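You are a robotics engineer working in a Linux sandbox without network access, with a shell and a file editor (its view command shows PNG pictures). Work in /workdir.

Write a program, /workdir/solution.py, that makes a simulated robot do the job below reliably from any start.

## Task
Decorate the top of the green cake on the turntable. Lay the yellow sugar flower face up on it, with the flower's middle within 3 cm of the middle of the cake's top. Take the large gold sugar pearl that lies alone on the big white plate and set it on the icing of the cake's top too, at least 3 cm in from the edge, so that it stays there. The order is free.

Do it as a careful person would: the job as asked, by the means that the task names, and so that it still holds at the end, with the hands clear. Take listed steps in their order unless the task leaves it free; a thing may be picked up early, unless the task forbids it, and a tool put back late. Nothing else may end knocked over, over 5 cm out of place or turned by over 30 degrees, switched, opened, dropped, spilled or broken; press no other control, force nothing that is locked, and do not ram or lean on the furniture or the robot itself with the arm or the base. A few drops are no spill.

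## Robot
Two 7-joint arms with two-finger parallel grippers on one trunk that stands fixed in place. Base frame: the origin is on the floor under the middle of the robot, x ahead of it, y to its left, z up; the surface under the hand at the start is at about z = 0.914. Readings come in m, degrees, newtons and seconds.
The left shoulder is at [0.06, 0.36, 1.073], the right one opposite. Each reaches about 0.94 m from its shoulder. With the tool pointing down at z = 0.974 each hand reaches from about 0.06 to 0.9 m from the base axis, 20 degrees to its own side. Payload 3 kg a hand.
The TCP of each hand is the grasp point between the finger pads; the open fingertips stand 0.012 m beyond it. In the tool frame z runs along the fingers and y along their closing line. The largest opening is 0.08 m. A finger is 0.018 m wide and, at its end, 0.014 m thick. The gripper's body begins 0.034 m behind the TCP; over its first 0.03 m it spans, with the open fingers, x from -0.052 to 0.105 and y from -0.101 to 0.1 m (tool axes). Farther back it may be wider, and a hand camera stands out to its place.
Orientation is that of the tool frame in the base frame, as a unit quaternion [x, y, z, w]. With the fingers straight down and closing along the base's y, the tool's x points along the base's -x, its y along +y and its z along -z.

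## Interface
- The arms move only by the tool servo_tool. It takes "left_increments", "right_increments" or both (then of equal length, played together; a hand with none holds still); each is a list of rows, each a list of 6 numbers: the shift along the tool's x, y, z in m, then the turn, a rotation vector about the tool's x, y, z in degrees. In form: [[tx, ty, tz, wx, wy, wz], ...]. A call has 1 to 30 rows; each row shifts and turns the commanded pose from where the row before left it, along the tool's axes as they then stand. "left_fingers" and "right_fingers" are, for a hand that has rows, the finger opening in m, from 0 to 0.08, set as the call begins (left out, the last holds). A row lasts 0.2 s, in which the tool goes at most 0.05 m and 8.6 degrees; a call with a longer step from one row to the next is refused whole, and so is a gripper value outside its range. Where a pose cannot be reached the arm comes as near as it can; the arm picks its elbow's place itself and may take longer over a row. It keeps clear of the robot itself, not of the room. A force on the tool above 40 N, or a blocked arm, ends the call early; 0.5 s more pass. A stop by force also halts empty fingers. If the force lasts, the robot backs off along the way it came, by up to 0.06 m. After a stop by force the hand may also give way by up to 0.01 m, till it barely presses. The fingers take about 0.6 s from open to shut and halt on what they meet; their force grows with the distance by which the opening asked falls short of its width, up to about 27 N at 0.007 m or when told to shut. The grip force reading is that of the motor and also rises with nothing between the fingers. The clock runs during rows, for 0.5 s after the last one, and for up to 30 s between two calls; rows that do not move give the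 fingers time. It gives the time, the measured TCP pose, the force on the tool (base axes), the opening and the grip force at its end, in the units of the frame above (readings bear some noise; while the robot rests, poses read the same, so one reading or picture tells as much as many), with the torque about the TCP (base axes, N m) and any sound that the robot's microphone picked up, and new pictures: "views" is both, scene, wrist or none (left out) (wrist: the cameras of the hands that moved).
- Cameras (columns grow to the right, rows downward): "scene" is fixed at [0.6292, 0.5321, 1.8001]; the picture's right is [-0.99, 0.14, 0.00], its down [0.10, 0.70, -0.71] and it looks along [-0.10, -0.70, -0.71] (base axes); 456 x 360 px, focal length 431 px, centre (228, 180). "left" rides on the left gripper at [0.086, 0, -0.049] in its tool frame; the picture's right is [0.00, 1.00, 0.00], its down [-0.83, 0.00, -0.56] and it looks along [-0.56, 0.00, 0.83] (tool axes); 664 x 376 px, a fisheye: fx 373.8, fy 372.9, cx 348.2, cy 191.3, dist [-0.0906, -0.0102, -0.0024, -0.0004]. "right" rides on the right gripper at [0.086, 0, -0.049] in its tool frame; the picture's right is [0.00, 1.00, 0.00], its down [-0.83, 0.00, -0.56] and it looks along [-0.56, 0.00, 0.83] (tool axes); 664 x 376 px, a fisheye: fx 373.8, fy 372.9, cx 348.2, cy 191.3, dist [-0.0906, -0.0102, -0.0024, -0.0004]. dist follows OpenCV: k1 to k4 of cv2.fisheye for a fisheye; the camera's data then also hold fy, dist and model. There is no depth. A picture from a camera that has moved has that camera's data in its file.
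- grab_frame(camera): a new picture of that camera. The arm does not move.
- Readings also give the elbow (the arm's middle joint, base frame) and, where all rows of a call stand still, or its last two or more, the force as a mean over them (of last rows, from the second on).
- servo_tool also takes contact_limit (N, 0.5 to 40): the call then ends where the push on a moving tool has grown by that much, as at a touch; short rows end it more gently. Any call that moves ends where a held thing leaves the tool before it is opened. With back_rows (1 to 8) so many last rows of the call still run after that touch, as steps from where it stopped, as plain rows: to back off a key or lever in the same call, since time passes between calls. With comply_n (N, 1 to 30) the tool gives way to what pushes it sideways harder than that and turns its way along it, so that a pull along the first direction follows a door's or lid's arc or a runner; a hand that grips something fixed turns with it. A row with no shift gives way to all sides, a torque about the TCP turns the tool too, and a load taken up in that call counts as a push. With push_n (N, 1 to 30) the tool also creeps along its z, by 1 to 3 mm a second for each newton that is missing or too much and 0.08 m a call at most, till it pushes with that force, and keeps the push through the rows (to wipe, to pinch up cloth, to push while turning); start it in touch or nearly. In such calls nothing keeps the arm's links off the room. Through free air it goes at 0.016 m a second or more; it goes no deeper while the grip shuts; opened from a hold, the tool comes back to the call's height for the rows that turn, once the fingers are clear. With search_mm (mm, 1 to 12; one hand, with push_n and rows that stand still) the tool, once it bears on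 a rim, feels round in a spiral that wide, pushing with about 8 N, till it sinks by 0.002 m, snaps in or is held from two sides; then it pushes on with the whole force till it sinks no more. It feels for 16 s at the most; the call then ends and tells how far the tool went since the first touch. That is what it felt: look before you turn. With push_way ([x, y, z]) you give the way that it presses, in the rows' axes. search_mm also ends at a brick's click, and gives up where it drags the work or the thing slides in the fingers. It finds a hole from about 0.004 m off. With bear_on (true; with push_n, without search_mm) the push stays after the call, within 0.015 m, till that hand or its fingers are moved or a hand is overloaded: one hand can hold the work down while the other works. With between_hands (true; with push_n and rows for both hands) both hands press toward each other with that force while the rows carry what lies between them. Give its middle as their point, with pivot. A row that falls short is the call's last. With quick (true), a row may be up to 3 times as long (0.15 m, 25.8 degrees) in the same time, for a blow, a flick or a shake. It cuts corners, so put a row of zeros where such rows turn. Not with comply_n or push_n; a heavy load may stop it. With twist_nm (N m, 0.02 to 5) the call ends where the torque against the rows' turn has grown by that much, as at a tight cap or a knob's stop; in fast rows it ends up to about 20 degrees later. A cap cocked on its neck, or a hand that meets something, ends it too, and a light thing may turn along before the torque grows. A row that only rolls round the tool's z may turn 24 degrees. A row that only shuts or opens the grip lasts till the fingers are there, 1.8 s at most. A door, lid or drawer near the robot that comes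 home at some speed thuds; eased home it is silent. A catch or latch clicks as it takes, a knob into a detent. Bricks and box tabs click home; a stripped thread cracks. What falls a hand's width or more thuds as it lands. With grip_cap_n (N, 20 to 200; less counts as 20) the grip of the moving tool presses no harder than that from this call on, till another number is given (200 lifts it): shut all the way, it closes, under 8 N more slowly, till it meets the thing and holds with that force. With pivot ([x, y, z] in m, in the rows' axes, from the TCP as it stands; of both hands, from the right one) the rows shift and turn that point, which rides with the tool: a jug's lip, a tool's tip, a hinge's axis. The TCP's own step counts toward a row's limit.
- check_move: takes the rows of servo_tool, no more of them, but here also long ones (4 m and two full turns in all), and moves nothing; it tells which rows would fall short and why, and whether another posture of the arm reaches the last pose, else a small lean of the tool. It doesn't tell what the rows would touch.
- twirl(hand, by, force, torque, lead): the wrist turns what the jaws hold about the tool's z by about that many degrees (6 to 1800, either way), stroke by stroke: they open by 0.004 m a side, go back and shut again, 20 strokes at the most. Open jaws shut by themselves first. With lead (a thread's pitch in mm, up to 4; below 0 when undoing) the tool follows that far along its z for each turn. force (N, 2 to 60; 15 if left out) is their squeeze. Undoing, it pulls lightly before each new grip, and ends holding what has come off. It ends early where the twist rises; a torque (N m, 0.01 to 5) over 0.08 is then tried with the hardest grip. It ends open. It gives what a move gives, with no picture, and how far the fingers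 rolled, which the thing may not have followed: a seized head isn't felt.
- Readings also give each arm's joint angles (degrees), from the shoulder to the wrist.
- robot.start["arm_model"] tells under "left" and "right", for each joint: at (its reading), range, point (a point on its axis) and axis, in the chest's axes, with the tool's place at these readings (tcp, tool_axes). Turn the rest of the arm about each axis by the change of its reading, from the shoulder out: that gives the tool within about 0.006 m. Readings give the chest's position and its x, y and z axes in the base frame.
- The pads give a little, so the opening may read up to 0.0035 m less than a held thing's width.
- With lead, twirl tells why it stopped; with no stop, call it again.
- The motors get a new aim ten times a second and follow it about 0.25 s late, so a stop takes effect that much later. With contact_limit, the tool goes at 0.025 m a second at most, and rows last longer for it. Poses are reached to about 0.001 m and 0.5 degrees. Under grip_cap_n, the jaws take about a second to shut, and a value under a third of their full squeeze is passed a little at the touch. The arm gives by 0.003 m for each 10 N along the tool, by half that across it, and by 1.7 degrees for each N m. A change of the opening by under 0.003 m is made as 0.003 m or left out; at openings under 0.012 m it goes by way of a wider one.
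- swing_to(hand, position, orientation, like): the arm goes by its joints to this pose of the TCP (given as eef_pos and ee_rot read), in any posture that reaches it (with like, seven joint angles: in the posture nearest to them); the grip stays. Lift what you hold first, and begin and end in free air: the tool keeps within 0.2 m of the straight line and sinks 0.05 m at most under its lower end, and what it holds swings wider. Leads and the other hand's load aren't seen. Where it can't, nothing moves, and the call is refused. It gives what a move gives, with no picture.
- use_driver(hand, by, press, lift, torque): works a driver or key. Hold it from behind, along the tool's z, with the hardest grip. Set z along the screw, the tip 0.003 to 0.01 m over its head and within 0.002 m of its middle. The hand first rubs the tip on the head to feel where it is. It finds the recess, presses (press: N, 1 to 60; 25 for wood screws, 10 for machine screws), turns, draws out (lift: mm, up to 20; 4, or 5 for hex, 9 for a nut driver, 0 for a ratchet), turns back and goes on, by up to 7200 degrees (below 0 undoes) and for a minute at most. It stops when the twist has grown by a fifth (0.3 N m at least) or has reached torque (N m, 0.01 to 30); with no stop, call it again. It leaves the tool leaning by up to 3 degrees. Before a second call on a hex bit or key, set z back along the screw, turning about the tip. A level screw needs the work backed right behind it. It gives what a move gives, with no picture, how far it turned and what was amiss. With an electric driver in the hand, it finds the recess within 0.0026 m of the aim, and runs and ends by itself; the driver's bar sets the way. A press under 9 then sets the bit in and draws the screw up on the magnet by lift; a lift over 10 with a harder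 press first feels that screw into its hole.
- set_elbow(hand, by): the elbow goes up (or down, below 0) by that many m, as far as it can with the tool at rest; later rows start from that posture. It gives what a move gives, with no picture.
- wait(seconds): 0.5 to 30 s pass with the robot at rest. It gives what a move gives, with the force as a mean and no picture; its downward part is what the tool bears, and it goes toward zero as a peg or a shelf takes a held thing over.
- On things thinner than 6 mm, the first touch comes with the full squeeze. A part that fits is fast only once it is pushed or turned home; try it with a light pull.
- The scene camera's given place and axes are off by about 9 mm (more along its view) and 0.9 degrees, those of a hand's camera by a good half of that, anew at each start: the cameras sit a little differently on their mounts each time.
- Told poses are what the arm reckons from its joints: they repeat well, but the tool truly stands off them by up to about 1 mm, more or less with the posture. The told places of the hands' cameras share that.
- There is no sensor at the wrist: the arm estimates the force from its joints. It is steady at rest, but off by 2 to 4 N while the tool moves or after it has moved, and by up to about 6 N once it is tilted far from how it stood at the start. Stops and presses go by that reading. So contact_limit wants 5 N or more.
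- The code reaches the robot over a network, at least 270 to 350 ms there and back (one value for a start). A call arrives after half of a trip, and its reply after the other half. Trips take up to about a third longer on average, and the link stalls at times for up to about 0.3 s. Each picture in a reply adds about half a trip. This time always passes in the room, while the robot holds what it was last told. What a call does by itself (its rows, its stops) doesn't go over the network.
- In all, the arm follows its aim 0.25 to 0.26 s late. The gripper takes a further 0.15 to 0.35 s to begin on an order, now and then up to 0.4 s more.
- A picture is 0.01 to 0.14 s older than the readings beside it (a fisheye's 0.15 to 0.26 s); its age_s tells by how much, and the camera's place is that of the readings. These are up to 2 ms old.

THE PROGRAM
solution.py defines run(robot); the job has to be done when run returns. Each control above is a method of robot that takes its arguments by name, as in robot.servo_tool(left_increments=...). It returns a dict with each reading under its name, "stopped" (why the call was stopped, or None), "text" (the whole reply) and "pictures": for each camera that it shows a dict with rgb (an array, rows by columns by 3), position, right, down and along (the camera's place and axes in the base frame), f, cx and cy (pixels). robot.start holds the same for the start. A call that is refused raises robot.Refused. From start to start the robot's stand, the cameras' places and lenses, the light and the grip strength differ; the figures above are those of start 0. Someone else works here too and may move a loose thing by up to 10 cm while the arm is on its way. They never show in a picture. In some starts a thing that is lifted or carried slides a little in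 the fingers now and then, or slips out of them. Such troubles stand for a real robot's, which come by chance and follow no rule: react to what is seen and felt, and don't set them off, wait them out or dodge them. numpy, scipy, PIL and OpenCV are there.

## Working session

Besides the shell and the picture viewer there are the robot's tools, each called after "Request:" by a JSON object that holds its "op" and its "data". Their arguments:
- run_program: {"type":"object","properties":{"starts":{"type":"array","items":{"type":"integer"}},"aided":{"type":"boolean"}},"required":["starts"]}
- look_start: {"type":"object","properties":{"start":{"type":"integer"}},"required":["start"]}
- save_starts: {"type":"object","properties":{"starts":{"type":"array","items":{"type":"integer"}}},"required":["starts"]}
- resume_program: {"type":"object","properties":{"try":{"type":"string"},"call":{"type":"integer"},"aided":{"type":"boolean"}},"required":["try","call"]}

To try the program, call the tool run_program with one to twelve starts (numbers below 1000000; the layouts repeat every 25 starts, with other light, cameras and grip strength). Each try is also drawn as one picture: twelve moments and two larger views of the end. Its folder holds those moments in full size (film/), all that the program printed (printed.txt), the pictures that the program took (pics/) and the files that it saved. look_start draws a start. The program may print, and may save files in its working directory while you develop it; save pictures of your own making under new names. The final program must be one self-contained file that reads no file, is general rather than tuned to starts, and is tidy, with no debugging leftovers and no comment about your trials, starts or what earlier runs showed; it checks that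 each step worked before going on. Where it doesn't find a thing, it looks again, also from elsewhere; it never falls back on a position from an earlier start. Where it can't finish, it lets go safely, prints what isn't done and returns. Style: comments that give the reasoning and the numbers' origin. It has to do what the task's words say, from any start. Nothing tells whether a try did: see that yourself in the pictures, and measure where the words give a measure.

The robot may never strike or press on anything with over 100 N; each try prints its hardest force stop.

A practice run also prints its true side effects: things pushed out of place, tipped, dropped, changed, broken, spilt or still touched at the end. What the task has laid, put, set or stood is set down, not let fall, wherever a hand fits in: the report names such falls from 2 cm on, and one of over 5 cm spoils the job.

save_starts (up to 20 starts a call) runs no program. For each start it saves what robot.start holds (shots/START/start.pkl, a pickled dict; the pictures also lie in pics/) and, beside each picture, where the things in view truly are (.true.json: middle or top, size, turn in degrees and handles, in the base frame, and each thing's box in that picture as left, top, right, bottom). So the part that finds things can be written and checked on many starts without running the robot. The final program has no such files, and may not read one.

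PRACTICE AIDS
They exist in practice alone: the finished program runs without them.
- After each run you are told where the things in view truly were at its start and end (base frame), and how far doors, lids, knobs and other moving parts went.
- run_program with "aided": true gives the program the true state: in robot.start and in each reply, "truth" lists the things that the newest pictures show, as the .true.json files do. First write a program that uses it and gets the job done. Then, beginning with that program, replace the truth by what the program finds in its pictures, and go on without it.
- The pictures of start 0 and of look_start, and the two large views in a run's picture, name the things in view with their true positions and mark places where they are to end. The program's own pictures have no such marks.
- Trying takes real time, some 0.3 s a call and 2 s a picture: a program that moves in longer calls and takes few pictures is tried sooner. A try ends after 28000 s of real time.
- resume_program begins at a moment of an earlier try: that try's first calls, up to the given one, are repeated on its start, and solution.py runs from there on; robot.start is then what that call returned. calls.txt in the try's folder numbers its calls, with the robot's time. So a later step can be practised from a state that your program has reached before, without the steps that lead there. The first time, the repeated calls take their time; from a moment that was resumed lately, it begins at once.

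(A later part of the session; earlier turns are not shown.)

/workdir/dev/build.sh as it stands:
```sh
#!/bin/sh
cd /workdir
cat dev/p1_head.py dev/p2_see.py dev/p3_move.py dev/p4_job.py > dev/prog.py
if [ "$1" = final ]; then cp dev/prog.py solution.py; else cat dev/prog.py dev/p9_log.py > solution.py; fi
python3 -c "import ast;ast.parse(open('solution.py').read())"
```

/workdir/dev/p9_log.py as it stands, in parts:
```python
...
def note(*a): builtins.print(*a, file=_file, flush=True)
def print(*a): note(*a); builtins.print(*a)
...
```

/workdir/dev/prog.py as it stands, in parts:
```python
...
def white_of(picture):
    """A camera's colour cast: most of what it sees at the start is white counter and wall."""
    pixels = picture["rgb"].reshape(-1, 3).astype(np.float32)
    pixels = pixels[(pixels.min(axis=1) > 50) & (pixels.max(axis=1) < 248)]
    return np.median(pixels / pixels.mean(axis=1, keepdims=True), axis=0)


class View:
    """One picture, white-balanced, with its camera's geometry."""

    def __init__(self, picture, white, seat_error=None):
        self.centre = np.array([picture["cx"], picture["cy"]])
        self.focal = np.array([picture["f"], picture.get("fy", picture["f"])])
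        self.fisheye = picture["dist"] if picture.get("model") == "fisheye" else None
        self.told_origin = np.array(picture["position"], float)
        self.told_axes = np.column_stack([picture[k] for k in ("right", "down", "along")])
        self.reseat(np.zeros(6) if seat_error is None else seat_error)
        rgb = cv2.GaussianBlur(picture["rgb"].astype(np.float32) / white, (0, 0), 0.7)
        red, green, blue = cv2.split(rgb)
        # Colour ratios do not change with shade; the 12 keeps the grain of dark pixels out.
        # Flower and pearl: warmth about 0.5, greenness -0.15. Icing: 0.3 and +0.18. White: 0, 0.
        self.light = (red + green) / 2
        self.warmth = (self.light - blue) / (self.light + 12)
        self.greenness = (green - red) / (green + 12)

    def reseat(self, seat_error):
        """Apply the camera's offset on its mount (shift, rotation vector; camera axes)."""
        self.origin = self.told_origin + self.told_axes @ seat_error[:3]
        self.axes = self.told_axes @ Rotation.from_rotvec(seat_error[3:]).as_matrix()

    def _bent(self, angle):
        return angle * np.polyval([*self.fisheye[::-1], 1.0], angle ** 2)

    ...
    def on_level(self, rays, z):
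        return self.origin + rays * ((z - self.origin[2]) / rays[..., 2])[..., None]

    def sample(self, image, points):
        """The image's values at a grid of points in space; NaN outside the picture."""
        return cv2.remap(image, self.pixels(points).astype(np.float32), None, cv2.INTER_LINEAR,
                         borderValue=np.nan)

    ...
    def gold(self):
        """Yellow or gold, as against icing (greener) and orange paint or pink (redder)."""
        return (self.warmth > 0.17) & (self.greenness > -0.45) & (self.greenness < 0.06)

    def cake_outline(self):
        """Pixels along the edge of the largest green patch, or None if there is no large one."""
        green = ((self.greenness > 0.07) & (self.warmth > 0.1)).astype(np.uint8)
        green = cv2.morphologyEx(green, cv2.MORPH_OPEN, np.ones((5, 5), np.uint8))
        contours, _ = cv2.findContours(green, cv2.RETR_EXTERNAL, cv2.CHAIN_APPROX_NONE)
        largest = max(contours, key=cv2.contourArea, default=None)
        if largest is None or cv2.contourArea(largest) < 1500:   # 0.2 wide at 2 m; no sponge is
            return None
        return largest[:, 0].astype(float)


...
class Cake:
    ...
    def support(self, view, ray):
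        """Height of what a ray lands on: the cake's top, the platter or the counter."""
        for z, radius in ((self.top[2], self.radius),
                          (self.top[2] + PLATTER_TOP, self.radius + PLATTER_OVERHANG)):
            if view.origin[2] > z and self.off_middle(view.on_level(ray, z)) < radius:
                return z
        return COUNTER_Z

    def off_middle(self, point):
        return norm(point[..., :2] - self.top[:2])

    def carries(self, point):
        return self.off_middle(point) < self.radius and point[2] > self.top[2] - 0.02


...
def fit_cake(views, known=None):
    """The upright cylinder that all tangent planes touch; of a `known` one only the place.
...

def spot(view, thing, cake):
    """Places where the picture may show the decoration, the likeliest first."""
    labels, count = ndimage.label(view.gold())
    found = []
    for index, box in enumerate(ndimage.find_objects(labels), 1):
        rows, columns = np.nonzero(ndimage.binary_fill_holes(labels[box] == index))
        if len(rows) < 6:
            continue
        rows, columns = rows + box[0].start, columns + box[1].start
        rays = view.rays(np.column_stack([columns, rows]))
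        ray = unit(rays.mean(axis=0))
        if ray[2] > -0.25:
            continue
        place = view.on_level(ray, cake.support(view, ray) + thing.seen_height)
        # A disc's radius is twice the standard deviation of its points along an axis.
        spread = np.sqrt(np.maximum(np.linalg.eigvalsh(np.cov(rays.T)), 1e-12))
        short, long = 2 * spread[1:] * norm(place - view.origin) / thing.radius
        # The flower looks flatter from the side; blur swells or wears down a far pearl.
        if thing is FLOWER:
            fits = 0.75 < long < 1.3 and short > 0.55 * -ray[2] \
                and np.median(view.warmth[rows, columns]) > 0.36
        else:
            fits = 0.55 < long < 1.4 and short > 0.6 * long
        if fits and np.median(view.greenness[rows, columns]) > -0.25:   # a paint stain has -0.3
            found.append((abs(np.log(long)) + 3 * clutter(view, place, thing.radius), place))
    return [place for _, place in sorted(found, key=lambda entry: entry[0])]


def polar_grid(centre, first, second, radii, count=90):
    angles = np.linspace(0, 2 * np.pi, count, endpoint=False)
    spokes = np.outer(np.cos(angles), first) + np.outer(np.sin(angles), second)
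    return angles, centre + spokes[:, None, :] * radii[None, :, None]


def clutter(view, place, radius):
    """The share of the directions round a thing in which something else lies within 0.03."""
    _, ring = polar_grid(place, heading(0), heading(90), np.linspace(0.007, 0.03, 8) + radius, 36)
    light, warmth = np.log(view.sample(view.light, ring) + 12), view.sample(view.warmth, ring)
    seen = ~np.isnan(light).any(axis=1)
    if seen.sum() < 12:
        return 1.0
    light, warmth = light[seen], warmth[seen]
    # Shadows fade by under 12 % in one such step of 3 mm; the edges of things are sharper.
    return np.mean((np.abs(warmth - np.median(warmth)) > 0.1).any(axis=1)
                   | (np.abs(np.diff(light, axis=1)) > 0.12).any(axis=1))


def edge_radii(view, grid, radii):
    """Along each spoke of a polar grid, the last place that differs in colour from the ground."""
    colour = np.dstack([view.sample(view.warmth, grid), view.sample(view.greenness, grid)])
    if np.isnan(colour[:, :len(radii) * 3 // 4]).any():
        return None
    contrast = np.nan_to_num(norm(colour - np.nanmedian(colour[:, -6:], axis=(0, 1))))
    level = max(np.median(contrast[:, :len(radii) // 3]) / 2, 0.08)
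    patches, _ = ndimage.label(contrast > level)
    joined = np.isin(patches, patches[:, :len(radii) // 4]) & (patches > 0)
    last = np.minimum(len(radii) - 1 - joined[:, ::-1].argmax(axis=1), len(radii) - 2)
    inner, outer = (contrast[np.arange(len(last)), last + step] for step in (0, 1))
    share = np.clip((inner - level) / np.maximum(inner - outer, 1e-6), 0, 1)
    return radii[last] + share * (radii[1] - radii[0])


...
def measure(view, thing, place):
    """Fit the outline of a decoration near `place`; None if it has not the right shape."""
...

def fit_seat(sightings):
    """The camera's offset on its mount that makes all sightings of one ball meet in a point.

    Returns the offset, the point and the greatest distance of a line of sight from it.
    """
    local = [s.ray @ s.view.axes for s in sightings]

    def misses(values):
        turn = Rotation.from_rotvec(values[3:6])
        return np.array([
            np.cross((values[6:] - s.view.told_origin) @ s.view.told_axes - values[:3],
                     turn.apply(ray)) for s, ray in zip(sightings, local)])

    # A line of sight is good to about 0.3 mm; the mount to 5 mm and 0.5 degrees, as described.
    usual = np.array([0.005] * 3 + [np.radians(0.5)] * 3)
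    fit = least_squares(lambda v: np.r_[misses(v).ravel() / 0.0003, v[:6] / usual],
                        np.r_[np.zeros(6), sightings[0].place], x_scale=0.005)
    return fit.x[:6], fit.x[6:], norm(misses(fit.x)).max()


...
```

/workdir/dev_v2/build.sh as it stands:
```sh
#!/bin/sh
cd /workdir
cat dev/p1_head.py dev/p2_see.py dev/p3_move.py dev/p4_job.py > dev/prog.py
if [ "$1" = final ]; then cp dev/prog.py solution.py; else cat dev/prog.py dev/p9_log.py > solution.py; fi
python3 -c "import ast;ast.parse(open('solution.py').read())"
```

```bash
cd /workdir && cp -r dev dev_v3 && cat > dev/p1_head.py <<'E'
"""Lay the yellow sugar flower and the large gold pearl on top of the green cake.

The right hand does the work, guided by its own camera. The left one stands aside, unless the
flower lies face down and has to be turned over.
1. The camera's seat on the hand is calibrated from several views of the pearl.
2. The cake's middle, radius and height are fitted to its outline.
3. Each decoration is found, pinched, carried in under the wall cupboard with the hand leaning
   back, lowered until the icing is felt, let go, and then measured where it lies.
After any setback the hands are freed, and the step begins again with a new look.
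Lengths are in m and angles in degrees, in the base frame unless a comment says otherwise.
"""
from dataclasses import dataclass

import cv2
import numpy as np
from scipy import ndimage
from scipy.optimize import least_squares
from scipy.spatial.transform import Rotation

# From the robot's description.
COUNTER_Z = 0.914
SHOULDERS = {"left": (0.06, 0.36), "right": (0.06, -0.36)}
CAMERA_SEAT = np.array([0.086, 0.0, -0.049])                     # tool frame
CAMERA_AXES = Rotation.from_euler("y", -34.1, degrees=True).as_matrix() @ np.array(
    [[0.0, -1.0, 0.0], [1.0, 0.0, 0.0], [0.0, 0.0, 1.0]])         # columns: right, down, along
HEEL = np.array([0.009, 0.0, 0.012])   # tool frame: the fingertip's lowest edge when leaning back
UP = np.array([0.0, 0.0, 1.0])

# The cake's surroundings, measured in pictures against the middle of its top.
PLATTER_TOP = -0.154       # the turntable's platter
PLATTER_OVERHANG = 0.058   # beyond the cake's side; the cake is not quite centred on it
CUPBOARD_FRONT = -0.016    # along x: the wall cupboard's doors reach past the cake's middle
CUPBOARD_BOTTOM = 0.187
HANDLES_FRONT = -0.06      # its handles stand out farther, ...
HANDLES_BOTTOM = 0.205
HANDLES_SIDE = -0.13       # ... from this far to the right of the cake's middle on

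# Radius and height of what else stands near enough to meet the hand, measured likewise.
TURNTABLE_FOOT = (0.095, 0.03)
PAINT_BOWL = (0.05, 0.046)
PAINT = (0.033, 0.021)     # the orange paint's surface in that bowl


@dataclass(frozen=True)
class Decoration:
    name: str
    radius: float
    height: float
    seen_height: float    # of its visible outline, over what it lies on
    first_squeeze: float  # the first finger opening to ask for, ...
    squeeze_step: float   # ... and how much less each next time
    pick_lean: float
    place_lean: float


# Sizes as measured. The jaws press with 20 N once the opening asked is 1 mm under a thing's width.
# The pearl bears that and sugar petals do not, so the flower, which the pads touch at 0.0317, is
# closed on from within that millimetre. At the place leans the wrist clears the cupboard by about
# 0.025. The pick leans come as near to them as keeps the hand's camera over a plate's rim (0.02
# high), so that the flower arrives almost level.
FLOWER = Decoration("flower", 0.016, 0.008, 0.006, 0.0312, 0.00015, 20.0, 27.0)
PEARL = Decoration("pearl", 0.007, 0.014, 0.007, 0.011, 0.001, 14.0, 19.0)
FACE_DOWN_HEIGHT = 0.002   # the flower is cupped: upside down, its outline lies this low


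class Setback(Exception):
    """A step did not work out; looking again and starting over may mend it."""


def norm(vector):
    return np.linalg.norm(vector, axis=-1)


def unit(vector):
    return vector / np.linalg.norm(vector, axis=-1, keepdims=True)


def heading(yaw):
    return np.array([np.cos(np.radians(yaw)), np.sin(np.radians(yaw)), 0.0])


def bearing(point, side="right"):
    """The yaw at which an arm points at a place."""
    x, y = point[:2] - SHOULDERS[side]
    return np.degrees(np.arctan2(y, x))


def attitude(yaw, lean):
    """Tool axes with the closing line level and the fingers tipped forward by `lean`."""
    return Rotation.from_euler("ZY", [yaw, 180.0 - lean], degrees=True).as_matrix()


def viewpoint(target, distance, yaw, lean, right=0.0, down=0.0):
    """Tool pose that shows `target` at these angles off the picture's centre."""
    axes = attitude(yaw, lean)
    sight = unit(np.array([np.tan(np.radians(right)), np.tan(np.radians(down)), 1.0]))
    return target - axes @ (distance * CAMERA_AXES @ sight + CAMERA_SEAT), axes


def meeting_point(origins, rays):
    """The point nearest to all rays, and its greatest distance from any of them."""
    across = [np.eye(3) - np.outer(ray, ray) for ray in rays]
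    point = np.linalg.solve(sum(across), sum(a @ o for a, o in zip(across, origins)))
    return point, max(norm(a @ (point - o)) for a, o in zip(across, origins))


E
python3 - <<'E'
s=open('/workdir/dev/p2_see.py').read()
a=s.index("        self.told_origin = np.array"); b=s.index("        rgb = cv2.GaussianBlur")
s=s[:a]+'''        self.told_origin = np.array(picture["position"], float)
        self.told_axes = np.column_stack([picture[k] for k in ("right", "down", "along")])
        self.origin = self.told_origin + self.told_axes @ seat_error[:3]
        self.axes = self.told_axes @ Rotation.from_rotvec(seat_error[3:]).as_matrix()
'''+s[b:]
s=s.replace('''    """One picture, white-balanced, with its camera's geometry."""

    def __init__(self, picture, white, seat_error=None):''','''    """One picture, white-balanced, with its camera's geometry.

    `seat_error` is the camera's offset on its mount: a shift and a rotation vector, in its axes.
    """

    def __init__(self, picture, white, seat_error=(0.0,) * 6):''')
a=s.index("    def reseat("); b=s.index("    def _bent(")
s=s[:a]+s[b:]
s=s.replace('''    def cake_outline(self):''','''    def patches(self, mask):
        """The rows, columns and rays of each patch of six pixels or more in a mask."""
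        labels, _ = ndimage.label(mask)
        for index, box in enumerate(ndimage.find_objects(labels), 1):
            rows, columns = np.nonzero(ndimage.binary_fill_holes(labels[box] == index))
            if len(rows) >= 6:
                rows, columns = rows + box[0].start, columns + box[1].start
                yield rows, columns, self.rays(np.column_stack([columns, rows]))

    def cake_outline(self):''')
a=s.index("def spot("); b=s.index("def polar_grid(")
s=s[:a]+'''def half_axes(rays, distance):
    """A patch's short and long radius: for a disc, twice the standard deviation of its points."""
    return 2 * distance * np.sqrt(np.maximum(np.linalg.eigvalsh(np.cov(rays.T))[1:], 1e-12))


def find_bowl(view):
    """Where the paint bowl stands, told by its paint (warmth 0.54, greenness -0.5), or None."""
    for _, _, rays in view.patches((view.warmth > 0.35) & (view.greenness < -0.38)):
        ray = unit(rays.mean(axis=0))
        if ray[2] < -0.5:
            place = view.on_level(ray, COUNTER_Z + PAINT[1])
            short, long = half_axes(rays, norm(place - view.origin)) / PAINT[0]
            if 0.85 < long < 1.2 and short > 0.45:
                return place
    return None


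def spot(view, thing, cake):
    """Places where the picture may show the decoration, the likeliest first."""
    found = []
    for rows, columns, rays in view.patches(view.gold()):
        ray = unit(rays.mean(axis=0))
        if ray[2] > -0.25:
            continue
        place = view.on_level(ray, cake.support(view, ray) + thing.seen_height)
        short, long = half_axes(rays, norm(place - view.origin)) / thing.radius
        # The flower looks flatter from the side; blur swells or wears down a far pearl.
        if thing is FLOWER:
            fits = 0.75 < long < 1.3 and short > 0.55 * -ray[2] \\
                and np.median(view.warmth[rows, columns]) > 0.36
        else:
            fits = 0.55 < long < 1.4 and short > 0.6 * long
        if fits and np.median(view.greenness[rows, columns]) > -0.25:   # a paint stain has -0.3
            crowding = neighbours(view, place, thing.radius).mean()
            found.append((abs(np.log(long)) + 3 * crowding, place))
    return [place for _, place in sorted(found, key=lambda entry: entry[0])]


def shows_gold(view, place, thing):
    """Whether much of the decoration is seen at a place close to the camera."""
    rays = view.rays(np.argwhere(view.gold())[:, ::-1])
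    there = norm(np.cross(rays, place - view.origin)) < thing.radius + 0.004
    area = there.sum() * (norm(place - view.origin) / view.focal[0]) ** 2
    return area > 0.3 * 2 * thing.radius * thing.height   # of its side view


'''+s[b:]
a=s.index("def clutter("); b=s.index("def edge_radii(")
s=s[:a]+'''def neighbours(view, place, radius):
    """For every 10 degrees of yaw round a thing, whether something else lies within 0.03."""
    _, ring = polar_grid(place, heading(0), heading(90), np.linspace(0.007, 0.03, 8) + radius, 36)
    light, warmth = np.log(view.sample(view.light, ring) + 12), view.sample(view.warmth, ring)
    unseen = np.isnan(light).any(axis=1)
    if unseen.sum() > 24:
        return np.ones(36, bool)
    # Shadows fade by under 12 % in one such step of 3 mm; the edges of things are sharper.
    return (np.abs(warmth - np.nanmedian(warmth)) > 0.1).any(axis=1) \\
        | (np.abs(np.diff(light, axis=1)) > 0.12).any(axis=1)


'''+s[b:]
s=s.replace('''def fit_seat(sightings):''','''def face_up(sighting):
    return True


def fit_seat(sightings):''')
open('/workdir/dev/p2_see.py','w').write(s)
E
cat > dev/p3_move.py <<'E'
# ---------------------------------------------------------------- moving

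def hand_points():
    """Points on the hand and wrist (tool frame), from the description and a side view."""
    def box(xs, ys, zs):
        spans = [np.linspace(a, b, int((b - a) / 0.015) + 2) for a, b in (xs, ys, zs)]
        return np.stack(np.meshgrid(*spans), axis=-1).reshape(-1, 3)

    wrist = [0.046 * heading(a) - z * UP for a in range(0, 360, 20)
             for z in np.linspace(0.1, 0.29, 12)]
    return np.vstack([
        box((-0.009, 0.009), (-0.04, 0.04), (-0.034, -0.005)),    # fingers; the tips may touch
        box((-0.028, 0.028), (-0.102, 0.102), (-0.1, -0.036)),    # body
        box((-0.052, -0.03), (-0.04, 0.04), (-0.078, -0.04)),     # box on its front
        box((-0.04, 0.04), (-0.092, -0.04), (-0.155, -0.1)),      # bulge of the last link
        [[x, y, z] for y in (-0.012, 0.012)                       # corners of the camera
         for x, z in ((0.095, -0.044), (0.106, -0.064), (0.072, -0.058), (0.086, -0.079))],
        wrist])


HAND = hand_points()
STILL = [0.0] * 6


def outside(*excesses):
    """Distance from a block, given by how far a point exceeds each of its bounds."""
    excesses = np.stack(excesses, axis=-1)
    return norm(np.maximum(excesses, 0)) + np.minimum(excesses.max(axis=-1), 0)


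def clearance(cake, bowl, position, axes):
    """The hand's least distance from cake, turntable, wall cupboard, counter and paint bowl."""
    points = HAND @ axes.T + position
    x, y, z = (points - cake.top).T
    beyond, height = np.hypot(x, y) - cake.radius, points[:, 2] - COUNTER_Z
    gaps = [outside(beyond, z, PLATTER_TOP - z),
            outside(beyond - PLATTER_OVERHANG, z - PLATTER_TOP, PLATTER_TOP - 0.025 - z),
            outside(np.hypot(x, y) - TURNTABLE_FOOT[0], height - TURNTABLE_FOOT[1]),
            outside(CUPBOARD_FRONT - x, CUPBOARD_BOTTOM - z),
            outside(HANDLES_FRONT - x, HANDLES_BOTTOM - z, y - HANDLES_SIDE),
            height]
    if bowl is not None:
        gaps.append(outside(norm((points - bowl)[:, :2]) - PAINT_BOWL[0], height - PAINT_BOWL[1]))
    return np.min(gaps)


def between(start, end, share):
    """The pose a share of the straight way from one pose to another."""
    turn = Rotation.from_matrix(start[1].T @ end[1]).as_rotvec()
    return (start[0] + share * (end[0] - start[0]),
            start[1] @ Rotation.from_rotvec(share * turn).as_matrix())


@dataclass
class Load:
    """A decoration in the fingers."""
    thing: Decoration
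    middle: np.ndarray    # tool frame
    up: np.ndarray        # tool frame: the side that lay on top
    squeeze: float        # N
    refuge: tuple         # a free spot on which to put it back, and the tool's axes for that

    def resting_position(self, spot, axes):
        """The TCP's place when the decoration's lowest point meets a surface at `spot`."""
        low = self.thing.height / 2
        if self.thing is FLOWER:
            low += self.thing.radius * norm(np.cross(axes @ self.up, UP))
        return spot + low * UP - axes @ self.middle


class Arm:
    """Straight moves of one hand, and its latest readings."""

    def __init__(self, robot, side):
        self.robot, self.side = robot, side
        self.reply = robot.start
        self.load = None

    def read(self, name):
        return self.reply[f"{self.side}_{name}"]

    @property
    def position(self):
        return np.array(self.read("eef_pos"))

    @property
    def axes(self):
        return Rotation.from_quat(self.read("ee_rot")).as_matrix()

    def _rows(self, position, axes, shares):
        """Rows that go these shares of the way from the present pose to the given one."""
        turn = Rotation.from_matrix(self.axes.T @ axes).as_rotvec()
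        shift = self.axes.T @ (position - self.position)
        done = np.cumsum(shares) - shares
        return [np.r_[Rotation.from_rotvec(-turn * before).apply(shift * share),
                      np.degrees(turn) * share].tolist() for before, share in zip(done, shares)]

    def _play(self, rows, opening=None, **options):
        options[f"{self.side}_increments"] = rows
        if opening is not None:
            options[f"{self.side}_fingers"] = float(opening)
        self.reply = self.robot.servo_tool(**options)

    def reaches(self, position, axes):
        rows = self._rows(position, axes, np.full(8, 1 / 8))
        reply = self.robot.check_move(**{f"{self.side}_increments": rows})
        return f"{self.side} hand would fall short" not in reply

    def move(self, position, axes=None, speed=0.22, opening=None):
        """Go straight to a pose, at most `speed` m and 40 degrees a second, easing in and out."""
        axes = self.axes if axes is None else axes
        angle = np.degrees(Rotation.from_matrix(self.axes.T @ axes).magnitude())
        seconds = max(norm(position - self.position) / speed, angle / 40)
        count = max(int(np.ceil(seconds / 0.2)), 1)
        shares = np.ones(count) if count < 3 else np.r_[0.5, np.ones(count - 1), 0.5]
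        rows = self._rows(position, axes, shares / shares.sum())
        for first in range(0, len(rows), 30):
            self._play(rows[first:first + 30], opening)
            if self.reply["stopped"]:
                raise Setback(f"a move was cut short ({self.reply['stopped']})")
            # Empty fingers read up to 0.4 N, so only a clear squeeze can be seen to go.
            if self.load and self.load.squeeze > 2.5 and self.read("grasp_force") < 0.8:
                raise Setback(f"the grip on the {self.load.thing.name} has gone")
        if norm(position - self.position) > 0.01:
            raise Setback("the arm fell short of a pose")

    def approach(self, position, axes):
        """Go the last few cm at 0.02 a second, or until something is met. Returns what is left."""
        count = int(norm(position - self.position) / 0.004) + 1
        self._play(self._rows(position, axes, np.full(count, 1 / count)), contact_limit=5)
        return norm(position - self.position)

    def nudge(self, rise, opening=None):
        """A tiny step up or down, then rest. Returns the upward force, steady only at rest."""
        self._play([[*(self.axes.T @ UP * rise).tolist(), 0.0, 0.0, 0.0], STILL], opening)
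        return self.read("ft_force")[2]

    def touch_down(self, position, axes, leeway):
        """Sink until a surface is felt, due with the TCP at `position`, give or take `leeway`.

        Steps of 0.7 mm add up to 2 N each, by the arm's give, and the readings scatter by 0.5 N.
        So the touch ends at about 3 N, well under the 7 N that dent the cake, and is then eased.
        """
        left = self.approach(position + (leeway + 0.002) * UP, axes)
        if left > 0.006:
            raise Setback("the hand met something on its way down")
        if self.reply["stopped"]:
            self.nudge(0.004)
        forces = []
        while len(forces) < 3 or forces[-1] - np.median(forces[-7:-1]) < 1.8:
            if self.position[2] < position[2] - leeway - 0.003 or len(forces) > 40:
                raise Setback("no surface was felt where it was due")
            forces.append(self.nudge(-0.0007))
        note("touch", round(1000 * (self.position[2] - position[2]), 1), forces)
        self.nudge(0.0009)

    def pinch(self, thing):
        """Close just far enough to hold the thing. Returns the squeeze; 0 if nothing is met.

        The jaws make no change under 3 mm, so each narrower opening is come to from a wider one.
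        A light touch that three openings have not made firmer has to do: more might crush.
        """
        touches = 0
        for step in range(round(0.003 / thing.squeeze_step) + 1):
            opening = thing.first_squeeze - step * thing.squeeze_step
            for asked in (opening + 0.0035, opening, None)[step == 0:]:
                self._play([STILL], asked)
            squeeze = self.read("grasp_force")
            touches += squeeze > 0.7
            if squeeze > 2.5 or touches == 3:
                return squeeze
        return 0.0

    def let_go(self, opening):
        self.load = None
        self._play([STILL, STILL], opening)
        self._play([STILL])


E
cat > dev/p4_job.py <<'E'
# ---------------------------------------------------------------- the job

def grasp_pose(spot, yaw, lean):
    """The fingertips' lowest edge on the surface, 4 mm short of a thing that lies at `spot`.

    That is the deepest hold there is on such low things, with the pads across their middle.
    """
    axes = attitude(yaw, lean)
    return spot - 0.004 * heading(yaw) - axes @ HEEL, axes


def opening_for(thing):
    """Room for a thing that lies up to 0.01 off."""
    return 2 * thing.radius + 0.02


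class Decorator:
    def __init__(self, robot):
        self.robot = robot
        self.left, self.right = Arm(robot, "left"), Arm(robot, "right")
        self.whites = {name: white_of(p) for name, p in robot.start["pictures"].items()}
        self.seat_errors = {name: np.zeros(6) for name in self.whites}
        self.cake = None
        self.bowl = None
        self.last_seen = {}       # decoration -> where it was last seen, or lost
        self.free_spot = None     # where the flower first lay on the counter
        self.failed_grasps = []   # (spot, yaw)

    # Getting about

    def room(self, position, axes):
        return clearance(self.cake, self.bowl, position, axes)

    def go(self, arm, position, axes, opening=None):
        """Travel to a pose: straight if that is clear, else by way of the room before the cake."""
        def drawn_back(pose):
            x, y, z = pose[0]
            return np.array([min(x, self.cake.top[0] - 0.27), y, max(z, COUNTER_Z + 0.09)]), pose[1]

        start, end = (arm.position, arm.axes), (position, axes)
        wanted = min(0.025, self.room(*start) - 0.003, self.room(*end) - 0.003)
        for stops in ([], [drawn_back(start)], [drawn_back(end)],
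                      [drawn_back(start), drawn_back(end)]):
            route = [start, *stops, end]
            if all(self.room(*between(a, b, share)) > wanted
                   for a, b in zip(route, route[1:]) for share in np.linspace(0, 1, 25)):
                for pose in route[1:]:
                    arm.move(*pose, speed=0.15 if arm.load else 0.22, opening=opening)
                return
        raise Setback("there is no clear way past the cake")

    def back_off(self, arm, distance):
        """Draw the hand back along its fingers, as far as that keeps it off everything."""
        wanted = min(0.015, self.room(arm.position, arm.axes) - 0.002)
        for share in (1.0, 0.6, 0.3):
            position = arm.position - share * distance * arm.axes[:, 2]
            if self.room(position, arm.axes) > wanted:
                arm.move(position, speed=max(distance, 0.04))
                return

    def stand_aside(self, arm):
        """High up before its own shoulder, where the other arm does not pass."""
        outward = 1 if arm is self.left else -1
        pose = np.array([0.33, 0.47 * outward, 1.36]), attitude(-20 * outward, 0)
        if norm(pose[0] - arm.position) > 0.02:
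            self.go(arm, *pose)

    def look(self, camera="right"):
        picture = self.robot.grab_frame(camera=camera)["pictures"][camera]
        return View(picture, self.whites[camera], self.seat_errors[camera])

    def look_at(self, target, distance, yaw, lean, right=0.0, down=0.0):
        """A picture from this viewpoint, or from the nearest to it that has room for the hand."""
        for farther in (0.0, 0.04, 0.08, 0.15):
            for turn, tip in ((0, 0), (0, 12), (-25, 0), (-25, 12), (-45, 12), (25, 12), (-25, 25)):
                pose = viewpoint(target, distance + farther, yaw + turn, lean + tip, right, down)
                if self.room(*pose) > 0.025 and self.right.reaches(*pose):
                    self.go(self.right, *pose)
                    return self.look()
        raise Setback("there is no room for a look")

    def view_cake(self):
        """The whole top, from as steeply as the cupboard lets the hand."""
        return self.look_at(self.cake.top, 0.27, 0, 22)

    # Finding things

    def locate_cake(self):
        """A first idea of the cake, good to 0.03, from where the cameras see most green."""
        views = [View(p, self.whites[name]) for name, p in self.robot.start["pictures"].items()]
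        for yaw in (0, 35, -35, None):
            seen = [(view.origin, unit(view.rays(outline).mean(axis=0))) for view in views
                    if (outline := view.cake_outline()) is not None]
            if len(seen) > 1:
                middle, miss = meeting_point(*zip(*seen))
                if miss < 0.06:
                    self.cake = Cake(middle + 0.09 * UP, 0.1)   # what shows is mostly its side
                    return
            if yaw is not None:
                self.right.move(self.right.position, attitude(yaw, 30))
                views = [self.look(name) for name in self.whites]
        raise Setback("the cake is not to be seen")

    def measure_cake(self):
        """One view from the level of its top gives the height, one from above the distance."""
        views = [self.look_at(self.cake.top, 0.29, 0, 48, 0, 5), self.view_cake()]
        cake = fit_cake(views)
        if cake is None:
            views.append(self.look_at(self.cake.top, 0.36, 20, 35))
            cake = fit_cake(views)
        if cake is None or not 0.06 < cake.radius < 0.15:
            raise Setback("the cake's outline is not clear")
        self.cake = cake
        note("cake", self.cake)

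    def wide_views(self, thing):
        """Ever more views in which to search: where it last was, the counter, the cake's top."""
        last = self.last_seen.get(thing)
        x, y, _ = self.cake.top
        if last is not None and self.cake.carries(last):
            yield self.view_cake()
        # A view from 0.4 takes in about 0.7 by 0.35 of the counter.
        middles = [(x - 0.27, y + 0.15, 0), (x - 0.27, y - 0.2, 0), (x - 0.27, y + 0.35, 0),
                   (x - 0.02, y + 0.25, 15), (x - 0.02, y - 0.25, 15), (x - 0.08, y, 30)]
        if last is not None and last[0] < x - 0.15:
            middles.insert(0, (*last[:2], 0))
        for *middle, lean in middles:
            try:
                view = self.look_at(np.array([*middle, COUNTER_Z]), 0.4, 0, lean, 0, -5)
            except Setback:
                continue
            bowl = find_bowl(view)
            self.bowl = self.bowl if bowl is None else bowl
            note("bowl", bowl)
            yield view
        yield self.view_cake()
        yield self.look("left")
        yield self.look("scene")

    def sight(self, view, thing, expected, within):
        """The decoration's outline, if the picture shows it that near to the expected place."""
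        for place in spot(view, thing, self.cake):
            if norm((place - expected)[:2]) < within + 0.015:
                if abs(place[2] - expected[2]) < 0.02:
                    place = view.on_level(unit(place - view.origin), expected[2])
                sighting = measure(view, thing, place)
                if sighting:
                    self.last_seen[thing] = sighting.place
                    return sighting
        return None

    def inspect(self, thing, place):
        """A close sighting at or near a place, or None; it may have been moved by 0.1 since."""
        for _ in range(3):
            on_cake = self.cake.carries(place)
            view = self.view_cake() if on_cake else self.look_at(place, 0.2, bearing(place), 0)
            sighting = self.sight(view, thing, place, 0.12)
            if sighting is None or on_cake or norm(sighting.place - place) < 0.04:
                return sighting
            place = sighting.place
        return None

    def find(self, thing):
        """A close sighting of the decoration; one that is hemmed in is one of a dishful."""
        tried = []
        for view in self.wide_views(thing):
            for place in spot(view, thing, self.cake)[:2]:
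                if thing is FLOWER and self.free_spot is None:
                    self.free_spot = np.array([*place[:2], COUNTER_Z])
                if any(norm(place - other) < 0.015 for other in tried) \
                        or neighbours(view, place, thing.radius).mean() > 0.8:
                    continue
                tried.append(place)
                sighting = self.inspect(thing, place)
                if sighting:
                    return sighting
        raise Setback(f"the {thing.name} is not to be seen")

    def calibrate(self):
        """Find how the camera sits on the hand; a ball's middle is the same from all sides."""
        sightings = [self.find(PEARL)]
        place = sightings[0].place
        for distance, turn, lean, right, down in ((0.15, 45, 18, -25, 0), (0.14, 0, -10, 0, -15),
                                                  (0.15, -55, 18, 25, 0), (0.22, -20, 28, 0, -15)):
            view = self.look_at(place, distance, bearing(place) + turn, lean, right, down)
            sightings.append(self.sight(view, PEARL, place, 0.03))
            if sightings[-1] is None:
                raise Setback("the pearl is no longer where it was")
        seat_error, self.last_seen[PEARL], miss = fit_seat(sightings)
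        note("seat", seat_error[:3] * 1000, np.degrees(seat_error[3:]), self.last_seen[PEARL], miss)
        if miss > 0.001:
            raise Setback("the views of the pearl do not agree")
        self.seat_errors["right"] = seat_error

    # Picking and placing

    def best_grasp(self, arm, spot, options):
        """Of (cost, yaw, lean) options, the cheapest with room for the hand on its way in."""
        roomy = []
        for cost, yaw, lean in options:
            position, axes = grasp_pose(spot, yaw, lean)
            room = min(self.room(position - back * axes[:, 2], axes) for back in (0, 0.02, 0.04))
            if room > 0.004:
                roomy.append((cost + max(0.015 - room, 0) / 0.0015, yaw, lean))
        for _, yaw, lean in sorted(roomy)[:8]:
            if arm.reaches(*grasp_pose(spot, yaw, lean)):
                return yaw, lean
        raise Setback("the hand cannot get at the place")

    def grasp_options(self, thing, sighting):
        """Yaws and leans for a pick; the less usual or the more in the way, the costlier."""
        on_cake = self.cake.carries(sighting.place)
        usual_yaw = 0.0 if on_cake else bearing(sighting.place) - 10
        usual_lean = thing.place_lean if on_cake else thing.pick_lean
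        turns = 18.0 * np.arange(-5, 6)
        if thing is FLOWER:   # one petal against one pad and two against the other cannot twist
            turns = (sighting.petal_yaw - 90 - usual_yaw + 18) % 36 - 18 + 36 * np.arange(-3, 4)
        blocked = neighbours(sighting.view, sighting.place, thing.radius)
        for turn in turns:
            yaw = usual_yaw + turn
            under_fingers = (round(yaw / 10) + np.array([8, 9, 10, 26, 27, 28])) % 36
            failures = sum(norm((spot - sighting.place)[:2]) < 0.02 and abs(tried - yaw) < 10
                           for spot, tried in self.failed_grasps)
            for tip in (0, -7, -14, 6, 15, 25):
                yield (abs(turn) / 30 + abs(tip) / 5 + blocked[under_fingers].sum() + 3 * failures,
                       yaw, usual_lean + tip)

    def pick(self, thing, far):
        """Take up the decoration that a close view showed. Returns whether it lay face up."""
        arm = self.right
        spot = far.place - thing.seen_height * UP
        yaw, lean = self.best_grasp(arm, spot, self.grasp_options(thing, far))
        position, axes = grasp_pose(spot, yaw, lean)
        self.go(arm, position - 0.04 * axes[:, 2], axes, opening_for(thing))

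        # A second line of sight gives its height, and shows whether it has been moved.
        near = self.sight(self.look(), thing, far.place, 0.012)
        if near is None:
            raise Setback(f"the {thing.name} is no longer where it was")
        place, miss = meeting_point([far.view.origin, near.view.origin], [far.ray, near.ray])
        note(thing.name, "far", far.place, round(far.radius, 4), "near", near.place, round(near.radius, 4), "tri", place, round(miss, 4), "yaw", round(yaw), lean)
        if self.cake.carries(far.place):   # there both are seen from much the same side
            place = near.place
        elif miss > 0.002 or not -0.008 < place[2] - far.place[2] < 0.025:
            raise Setback(f"the views of the {thing.name} do not agree")
        upright = thing is PEARL or face_up(near)
        spot = place - (thing.seen_height if upright else FACE_DOWN_HEIGHT) * UP

        self.failed_grasps.append((spot, yaw))
        arm.touch_down(*grasp_pose(spot, yaw, lean), leeway=0.003)
        spot[2] = (arm.position + arm.axes @ HEEL)[2]
        middle = spot + thing.height / 2 * UP
        squeeze = shows_gold(self.look(), middle, thing) and arm.pinch(thing)
        if not squeeze:
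            raise Setback(f"the fingers missed the {thing.name}")
        self.failed_grasps.pop()
        arm.load = Load(thing, arm.axes.T @ (middle - arm.position), arm.axes.T @ UP, squeeze,
                        (spot, axes))
        self.back_off(arm, 0.06)
        return upright

    def holds(self, arm, view):
        """Whether the picture from a hand's own camera shows its load between the fingers."""
        return shows_gold(view, arm.position + arm.axes @ arm.load.middle, arm.load.thing)

    def lay_down(self, arm, spot, axes):
        """Lower the load from just over a spot until it bears, let go and draw the hand away."""
        thing = arm.load.thing
        arm.touch_down(arm.load.resting_position(spot, axes), axes, leeway=0.006)
        arm.let_go(2 * thing.radius + 0.012)
        self.last_seen[thing] = spot + thing.seen_height * UP
        self.back_off(arm, 0.025 if self.cake.carries(spot) else 0.06)

    def put_back(self, arm):
        spot, axes = arm.load.refuge
        position = arm.load.resting_position(spot, axes)
        self.go(arm, position + 0.03 * UP, axes)
        self.lay_down(arm, spot, axes)

    def turn_over(self):
        """Hand the face-down flower to the left hand, which lays it down face up.

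        The hands meet tip to tip before the chest, 0.2 over the counter so that their bodies
        clear it, with their closing lines crossed so that the fingers pass each other.
        """
        giver, taker, load = self.right, self.left, self.right.load
        meeting = np.array([self.cake.top[0] - 0.36, 0.0, COUNTER_Z + 0.2])
        quarter = Rotation.from_euler("x", 90, degrees=True).as_matrix()   # down to the left
        lean = np.degrees(np.arctan2(-load.up[0], -load.up[2]))
        giving, taking = quarter @ attitude(0, lean), quarter.T @ attitude(-90, 0)
        # The taking fingers end 1 mm past the flower's back.
        middle = (HEEL[2] - FLOWER.height / 2 - 0.001) * UP
        position = meeting - taking @ middle
        spot = self.free_spot
        yaw, _ = self.best_grasp(taker, spot, [(abs(turn) / 30, bearing(spot, "left") + turn, 0)
                                               for turn in range(-75, 76, 15)])

        self.go(giver, np.array([*meeting[:2] - [0, 0.08], meeting[2]]), giver.axes)
        self.go(giver, meeting - giving @ load.middle, giving)
        self.go(taker, position - 0.14 * taking[:, 2], taking, opening_for(FLOWER))
        taker.move(position - 0.03 * taking[:, 2], taking, speed=0.1)
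        self.look("left"); self.look("right")
        if not self.holds(giver, self.look()) or taker.approach(position, taking) > 0.002:
            raise Setback("the hands did not meet over the flower")
        self.look("left"); self.look("right")
        squeeze = taker.pinch(FLOWER)
        if not squeeze:
            raise Setback("the left hand missed the flower")
        taker.load = Load(FLOWER, middle, -UP, squeeze, (spot, attitude(yaw, 0)))
        giver.let_go(opening_for(FLOWER))
        self.back_off(giver, 0.1)
        self.stand_aside(giver)
        self.go(taker, meeting, attitude(yaw, 0))
        self.put_back(taker)
        self.go(taker, meeting, taker.axes)
        self.stand_aside(taker)

    def goal(self, thing):
        """The spot on the icing for a decoration.

        Each is put toward the front, by about half of what the task allows for the flower and
        0.05 in from the edge for the pearl, as the wrist gains room under the cupboard by that.
        """
        if thing is FLOWER:
            return self.cake.top - 0.013 * heading(0)
        spots = [self.cake.top + (self.cake.radius - 0.05) * heading(yaw)
                 for yaw in (200, 160, 225, 135)]
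        flower = self.last_seen.get(FLOWER, np.zeros(3))
        return max(spots, key=lambda spot: min(norm(spot - flower), 0.036))   # room for fingers

    def carry_to_cake(self):
        """Rise on the spot, so that a fall ends near where it lay; then cross to the cake."""
        arm, thing = self.right, self.right.load.thing
        axes = attitude(0, thing.place_lean)
        height = max(arm.position[2], self.cake.top[2] + 0.02)
        self.go(arm, np.array([*arm.position[:2], height]), arm.axes)
        for _ in range(3):
            self.go(arm, self.cake.top + [-0.2, 0, 0.04], axes)
            view = self.look()
            if not self.holds(arm, view):
                raise Setback(f"the {thing.name} is not between the fingers")
            # With the fingers in the picture this fit is good to 0.007 only: it tells of a move.
            cake = fit_cake([view], self.cake)
            note("recheck", cake)
            if cake is None or self.cake.off_middle(cake.top) < 0.015:
                break
            self.cake = cake
        spot = self.goal(thing)
        arm.move(arm.load.resting_position(spot, axes) + 0.018 * UP, axes, speed=0.08)
        self.lay_down(arm, spot, axes)

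    def in_place(self, thing, sighting):
        """Whether a sighting meets the task, with 0.006 to spare for the camera's error."""
        if sighting is None or not self.cake.carries(sighting.place):
            return False
        off = self.cake.off_middle(sighting.place)
        note("in_place", thing.name, sighting.place, round(off, 4), round(sighting.radius, 4))
        if thing is FLOWER:
            return off < 0.03 - 0.006 and face_up(sighting)
        return off < self.cake.radius - 0.03 - 0.006

    def on_cake(self, view, thing):
        return self.sight(view, thing, self.cake.top + thing.seen_height * UP, self.cake.radius)

    def bring(self, thing):
        sighting = self.find(thing)
        if self.in_place(thing, sighting):
            return
        if not self.pick(thing, sighting):
            self.turn_over()
            raise Setback("the flower lay face down and has been turned over")
        self.carry_to_cake()
        if not self.in_place(thing, self.on_cake(self.view_cake(), thing)):
            raise Setback(f"the {thing.name} does not lie as it should")

    # Keeping at it

    def free_hands(self):
        """Empty both hands without dropping anything, and get the left one out of the way."""
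        for arm in (self.left, self.right):
            if arm.load and not self.holds(arm, self.look(arm.side)):
                self.last_seen[arm.load.thing], arm.load = arm.position, None
                self.robot.wait(seconds=3)   # for it to come to rest
        busy = [arm for arm in (self.left, self.right) if arm.load]
        for arm in (self.left, self.right):
            if not arm.load and (arm is self.right or arm.position[1] < 0.4):
                arm.let_go(max(arm.read("width"), 0.04))
                self.back_off(arm, 0.05)
                if busy or arm is self.left:
                    self.stand_aside(arm)
        for arm in busy:
            self.put_back(arm)
        self.stand_aside(self.left)

    def persist(self, step, *arguments, attempts=4):
        """Repeat a step until it works. Returns whether it did."""
        for attempt in range(attempts + 1):
            try:
                if attempt and self.cake:
                    self.free_hands()
                if attempt < attempts:
                    step(*arguments)
                    return True
            except (Setback, self.robot.Refused) as setback:
                print(f"Setback: {setback}.")
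        return False

    def decorate(self):
        """Returns the decorations that are not in their places at the end."""
        undone = [FLOWER, PEARL]
        if not (self.persist(self.locate_cake, attempts=1)
                and self.persist(self.stand_aside, self.left)
                and self.persist(self.calibrate) and self.persist(self.measure_cake)):
            return undone

        def check():
            self.robot.wait(seconds=2)   # a pearl that rolls will have moved by then
            view = self.view_cake()
            undone[:] = [t for t in (FLOWER, PEARL) if not self.in_place(t, self.on_cake(view, t))]

        for attempts in (6, 2):          # the second round mends what the first has disturbed
            for thing in undone:
                self.persist(self.bring, thing, attempts=attempts)
            self.persist(check)
        self.persist(self.stand_aside, self.right)
        return undone


def run(robot):
    undone = Decorator(robot).decorate()
    for thing in undone:
        print(f"Not done: the {thing.name} is not in its place on the cake.")
    if not undone:
        print("Done: the flower and the pearl lie on the cake.")
E
sh dev/build.sh && python3 -m pyflakes dev/prog.py 2>&1 | head; python3 - <<'E'
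import sys; sys.path[:0]=['/workdir/dev','/workdir']
import prog as P, common, numpy as np
P.note=lambda *a:None
for n in range(25):
    s,t=common.load(n)
    views=[P.View(p,P.white_of(p)) for p in s['pictures'].values()]
    seen=[(v.origin,P.unit(v.rays(o).mean(0))) for v in views if (o:=v.cake_outline()) is not None]
    m,miss=P.meeting_point(*zip(*seen)); print(n,len(seen),np.round(m+[0,0,.09]-t['cake top']['top'],3),round(miss,3),end=' | ')
E
```

```text
python3.13: No module named pyflakes
0 3 [0.001 0.003 0.004] 0.012 | 1 3 [-0.009  0.006  0.014] 0.011 | 2 3 [ 0.025  0.    -0.017] 0.007 | 3 3 [-0.015 -0.011 -0.01 ] 0.018 | 4 3 [0.002 0.004 0.004] 0.011 | 5 3 [-0.008  0.002  0.002] 0.019 | 6 3 [-0.011  0.007 -0.001] 0.015 | 7 3 [ 0.005 -0.007  0.002] 0.013 | 8 3 [0.005 0.004 0.006] 0.014 | 9 3 [ 0.027 -0.004 -0.016] 0.016 | 10 3 [ 0.012 -0.004 -0.007] 0.026 | 11 3 [-0.011  0.003  0.012] 0.009 | 12 3 [0.002 0.013 0.   ] 0.01 | 13 3 [ 0.003 -0.002  0.   ] 0.006 | 14 3 [-0.013  0.014  0.011] 0.019 | 15 3 [-0.001  0.003  0.007] 0.012 | 16 3 [0.008 0.008 0.013] 0.016 | 17 3 [-0.004  0.008  0.003] 0.017 | 18 3 [ 0.005  0.005 -0.009] 0.025 | 19 3 [-0.006  0.001  0.011] 0.009 | 20 3 [ 0.018 -0.    -0.009] 0.011 | 21 3 [-0.005  0.006 -0.005] 0.009 | 22 3 [0.008 0.009 0.011] 0.021 | 23 3 [-0.01   0.007  0.01 ] 0.025 | 24 3 [-0.004  0.006  0.01 ] 0.012 | 
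```

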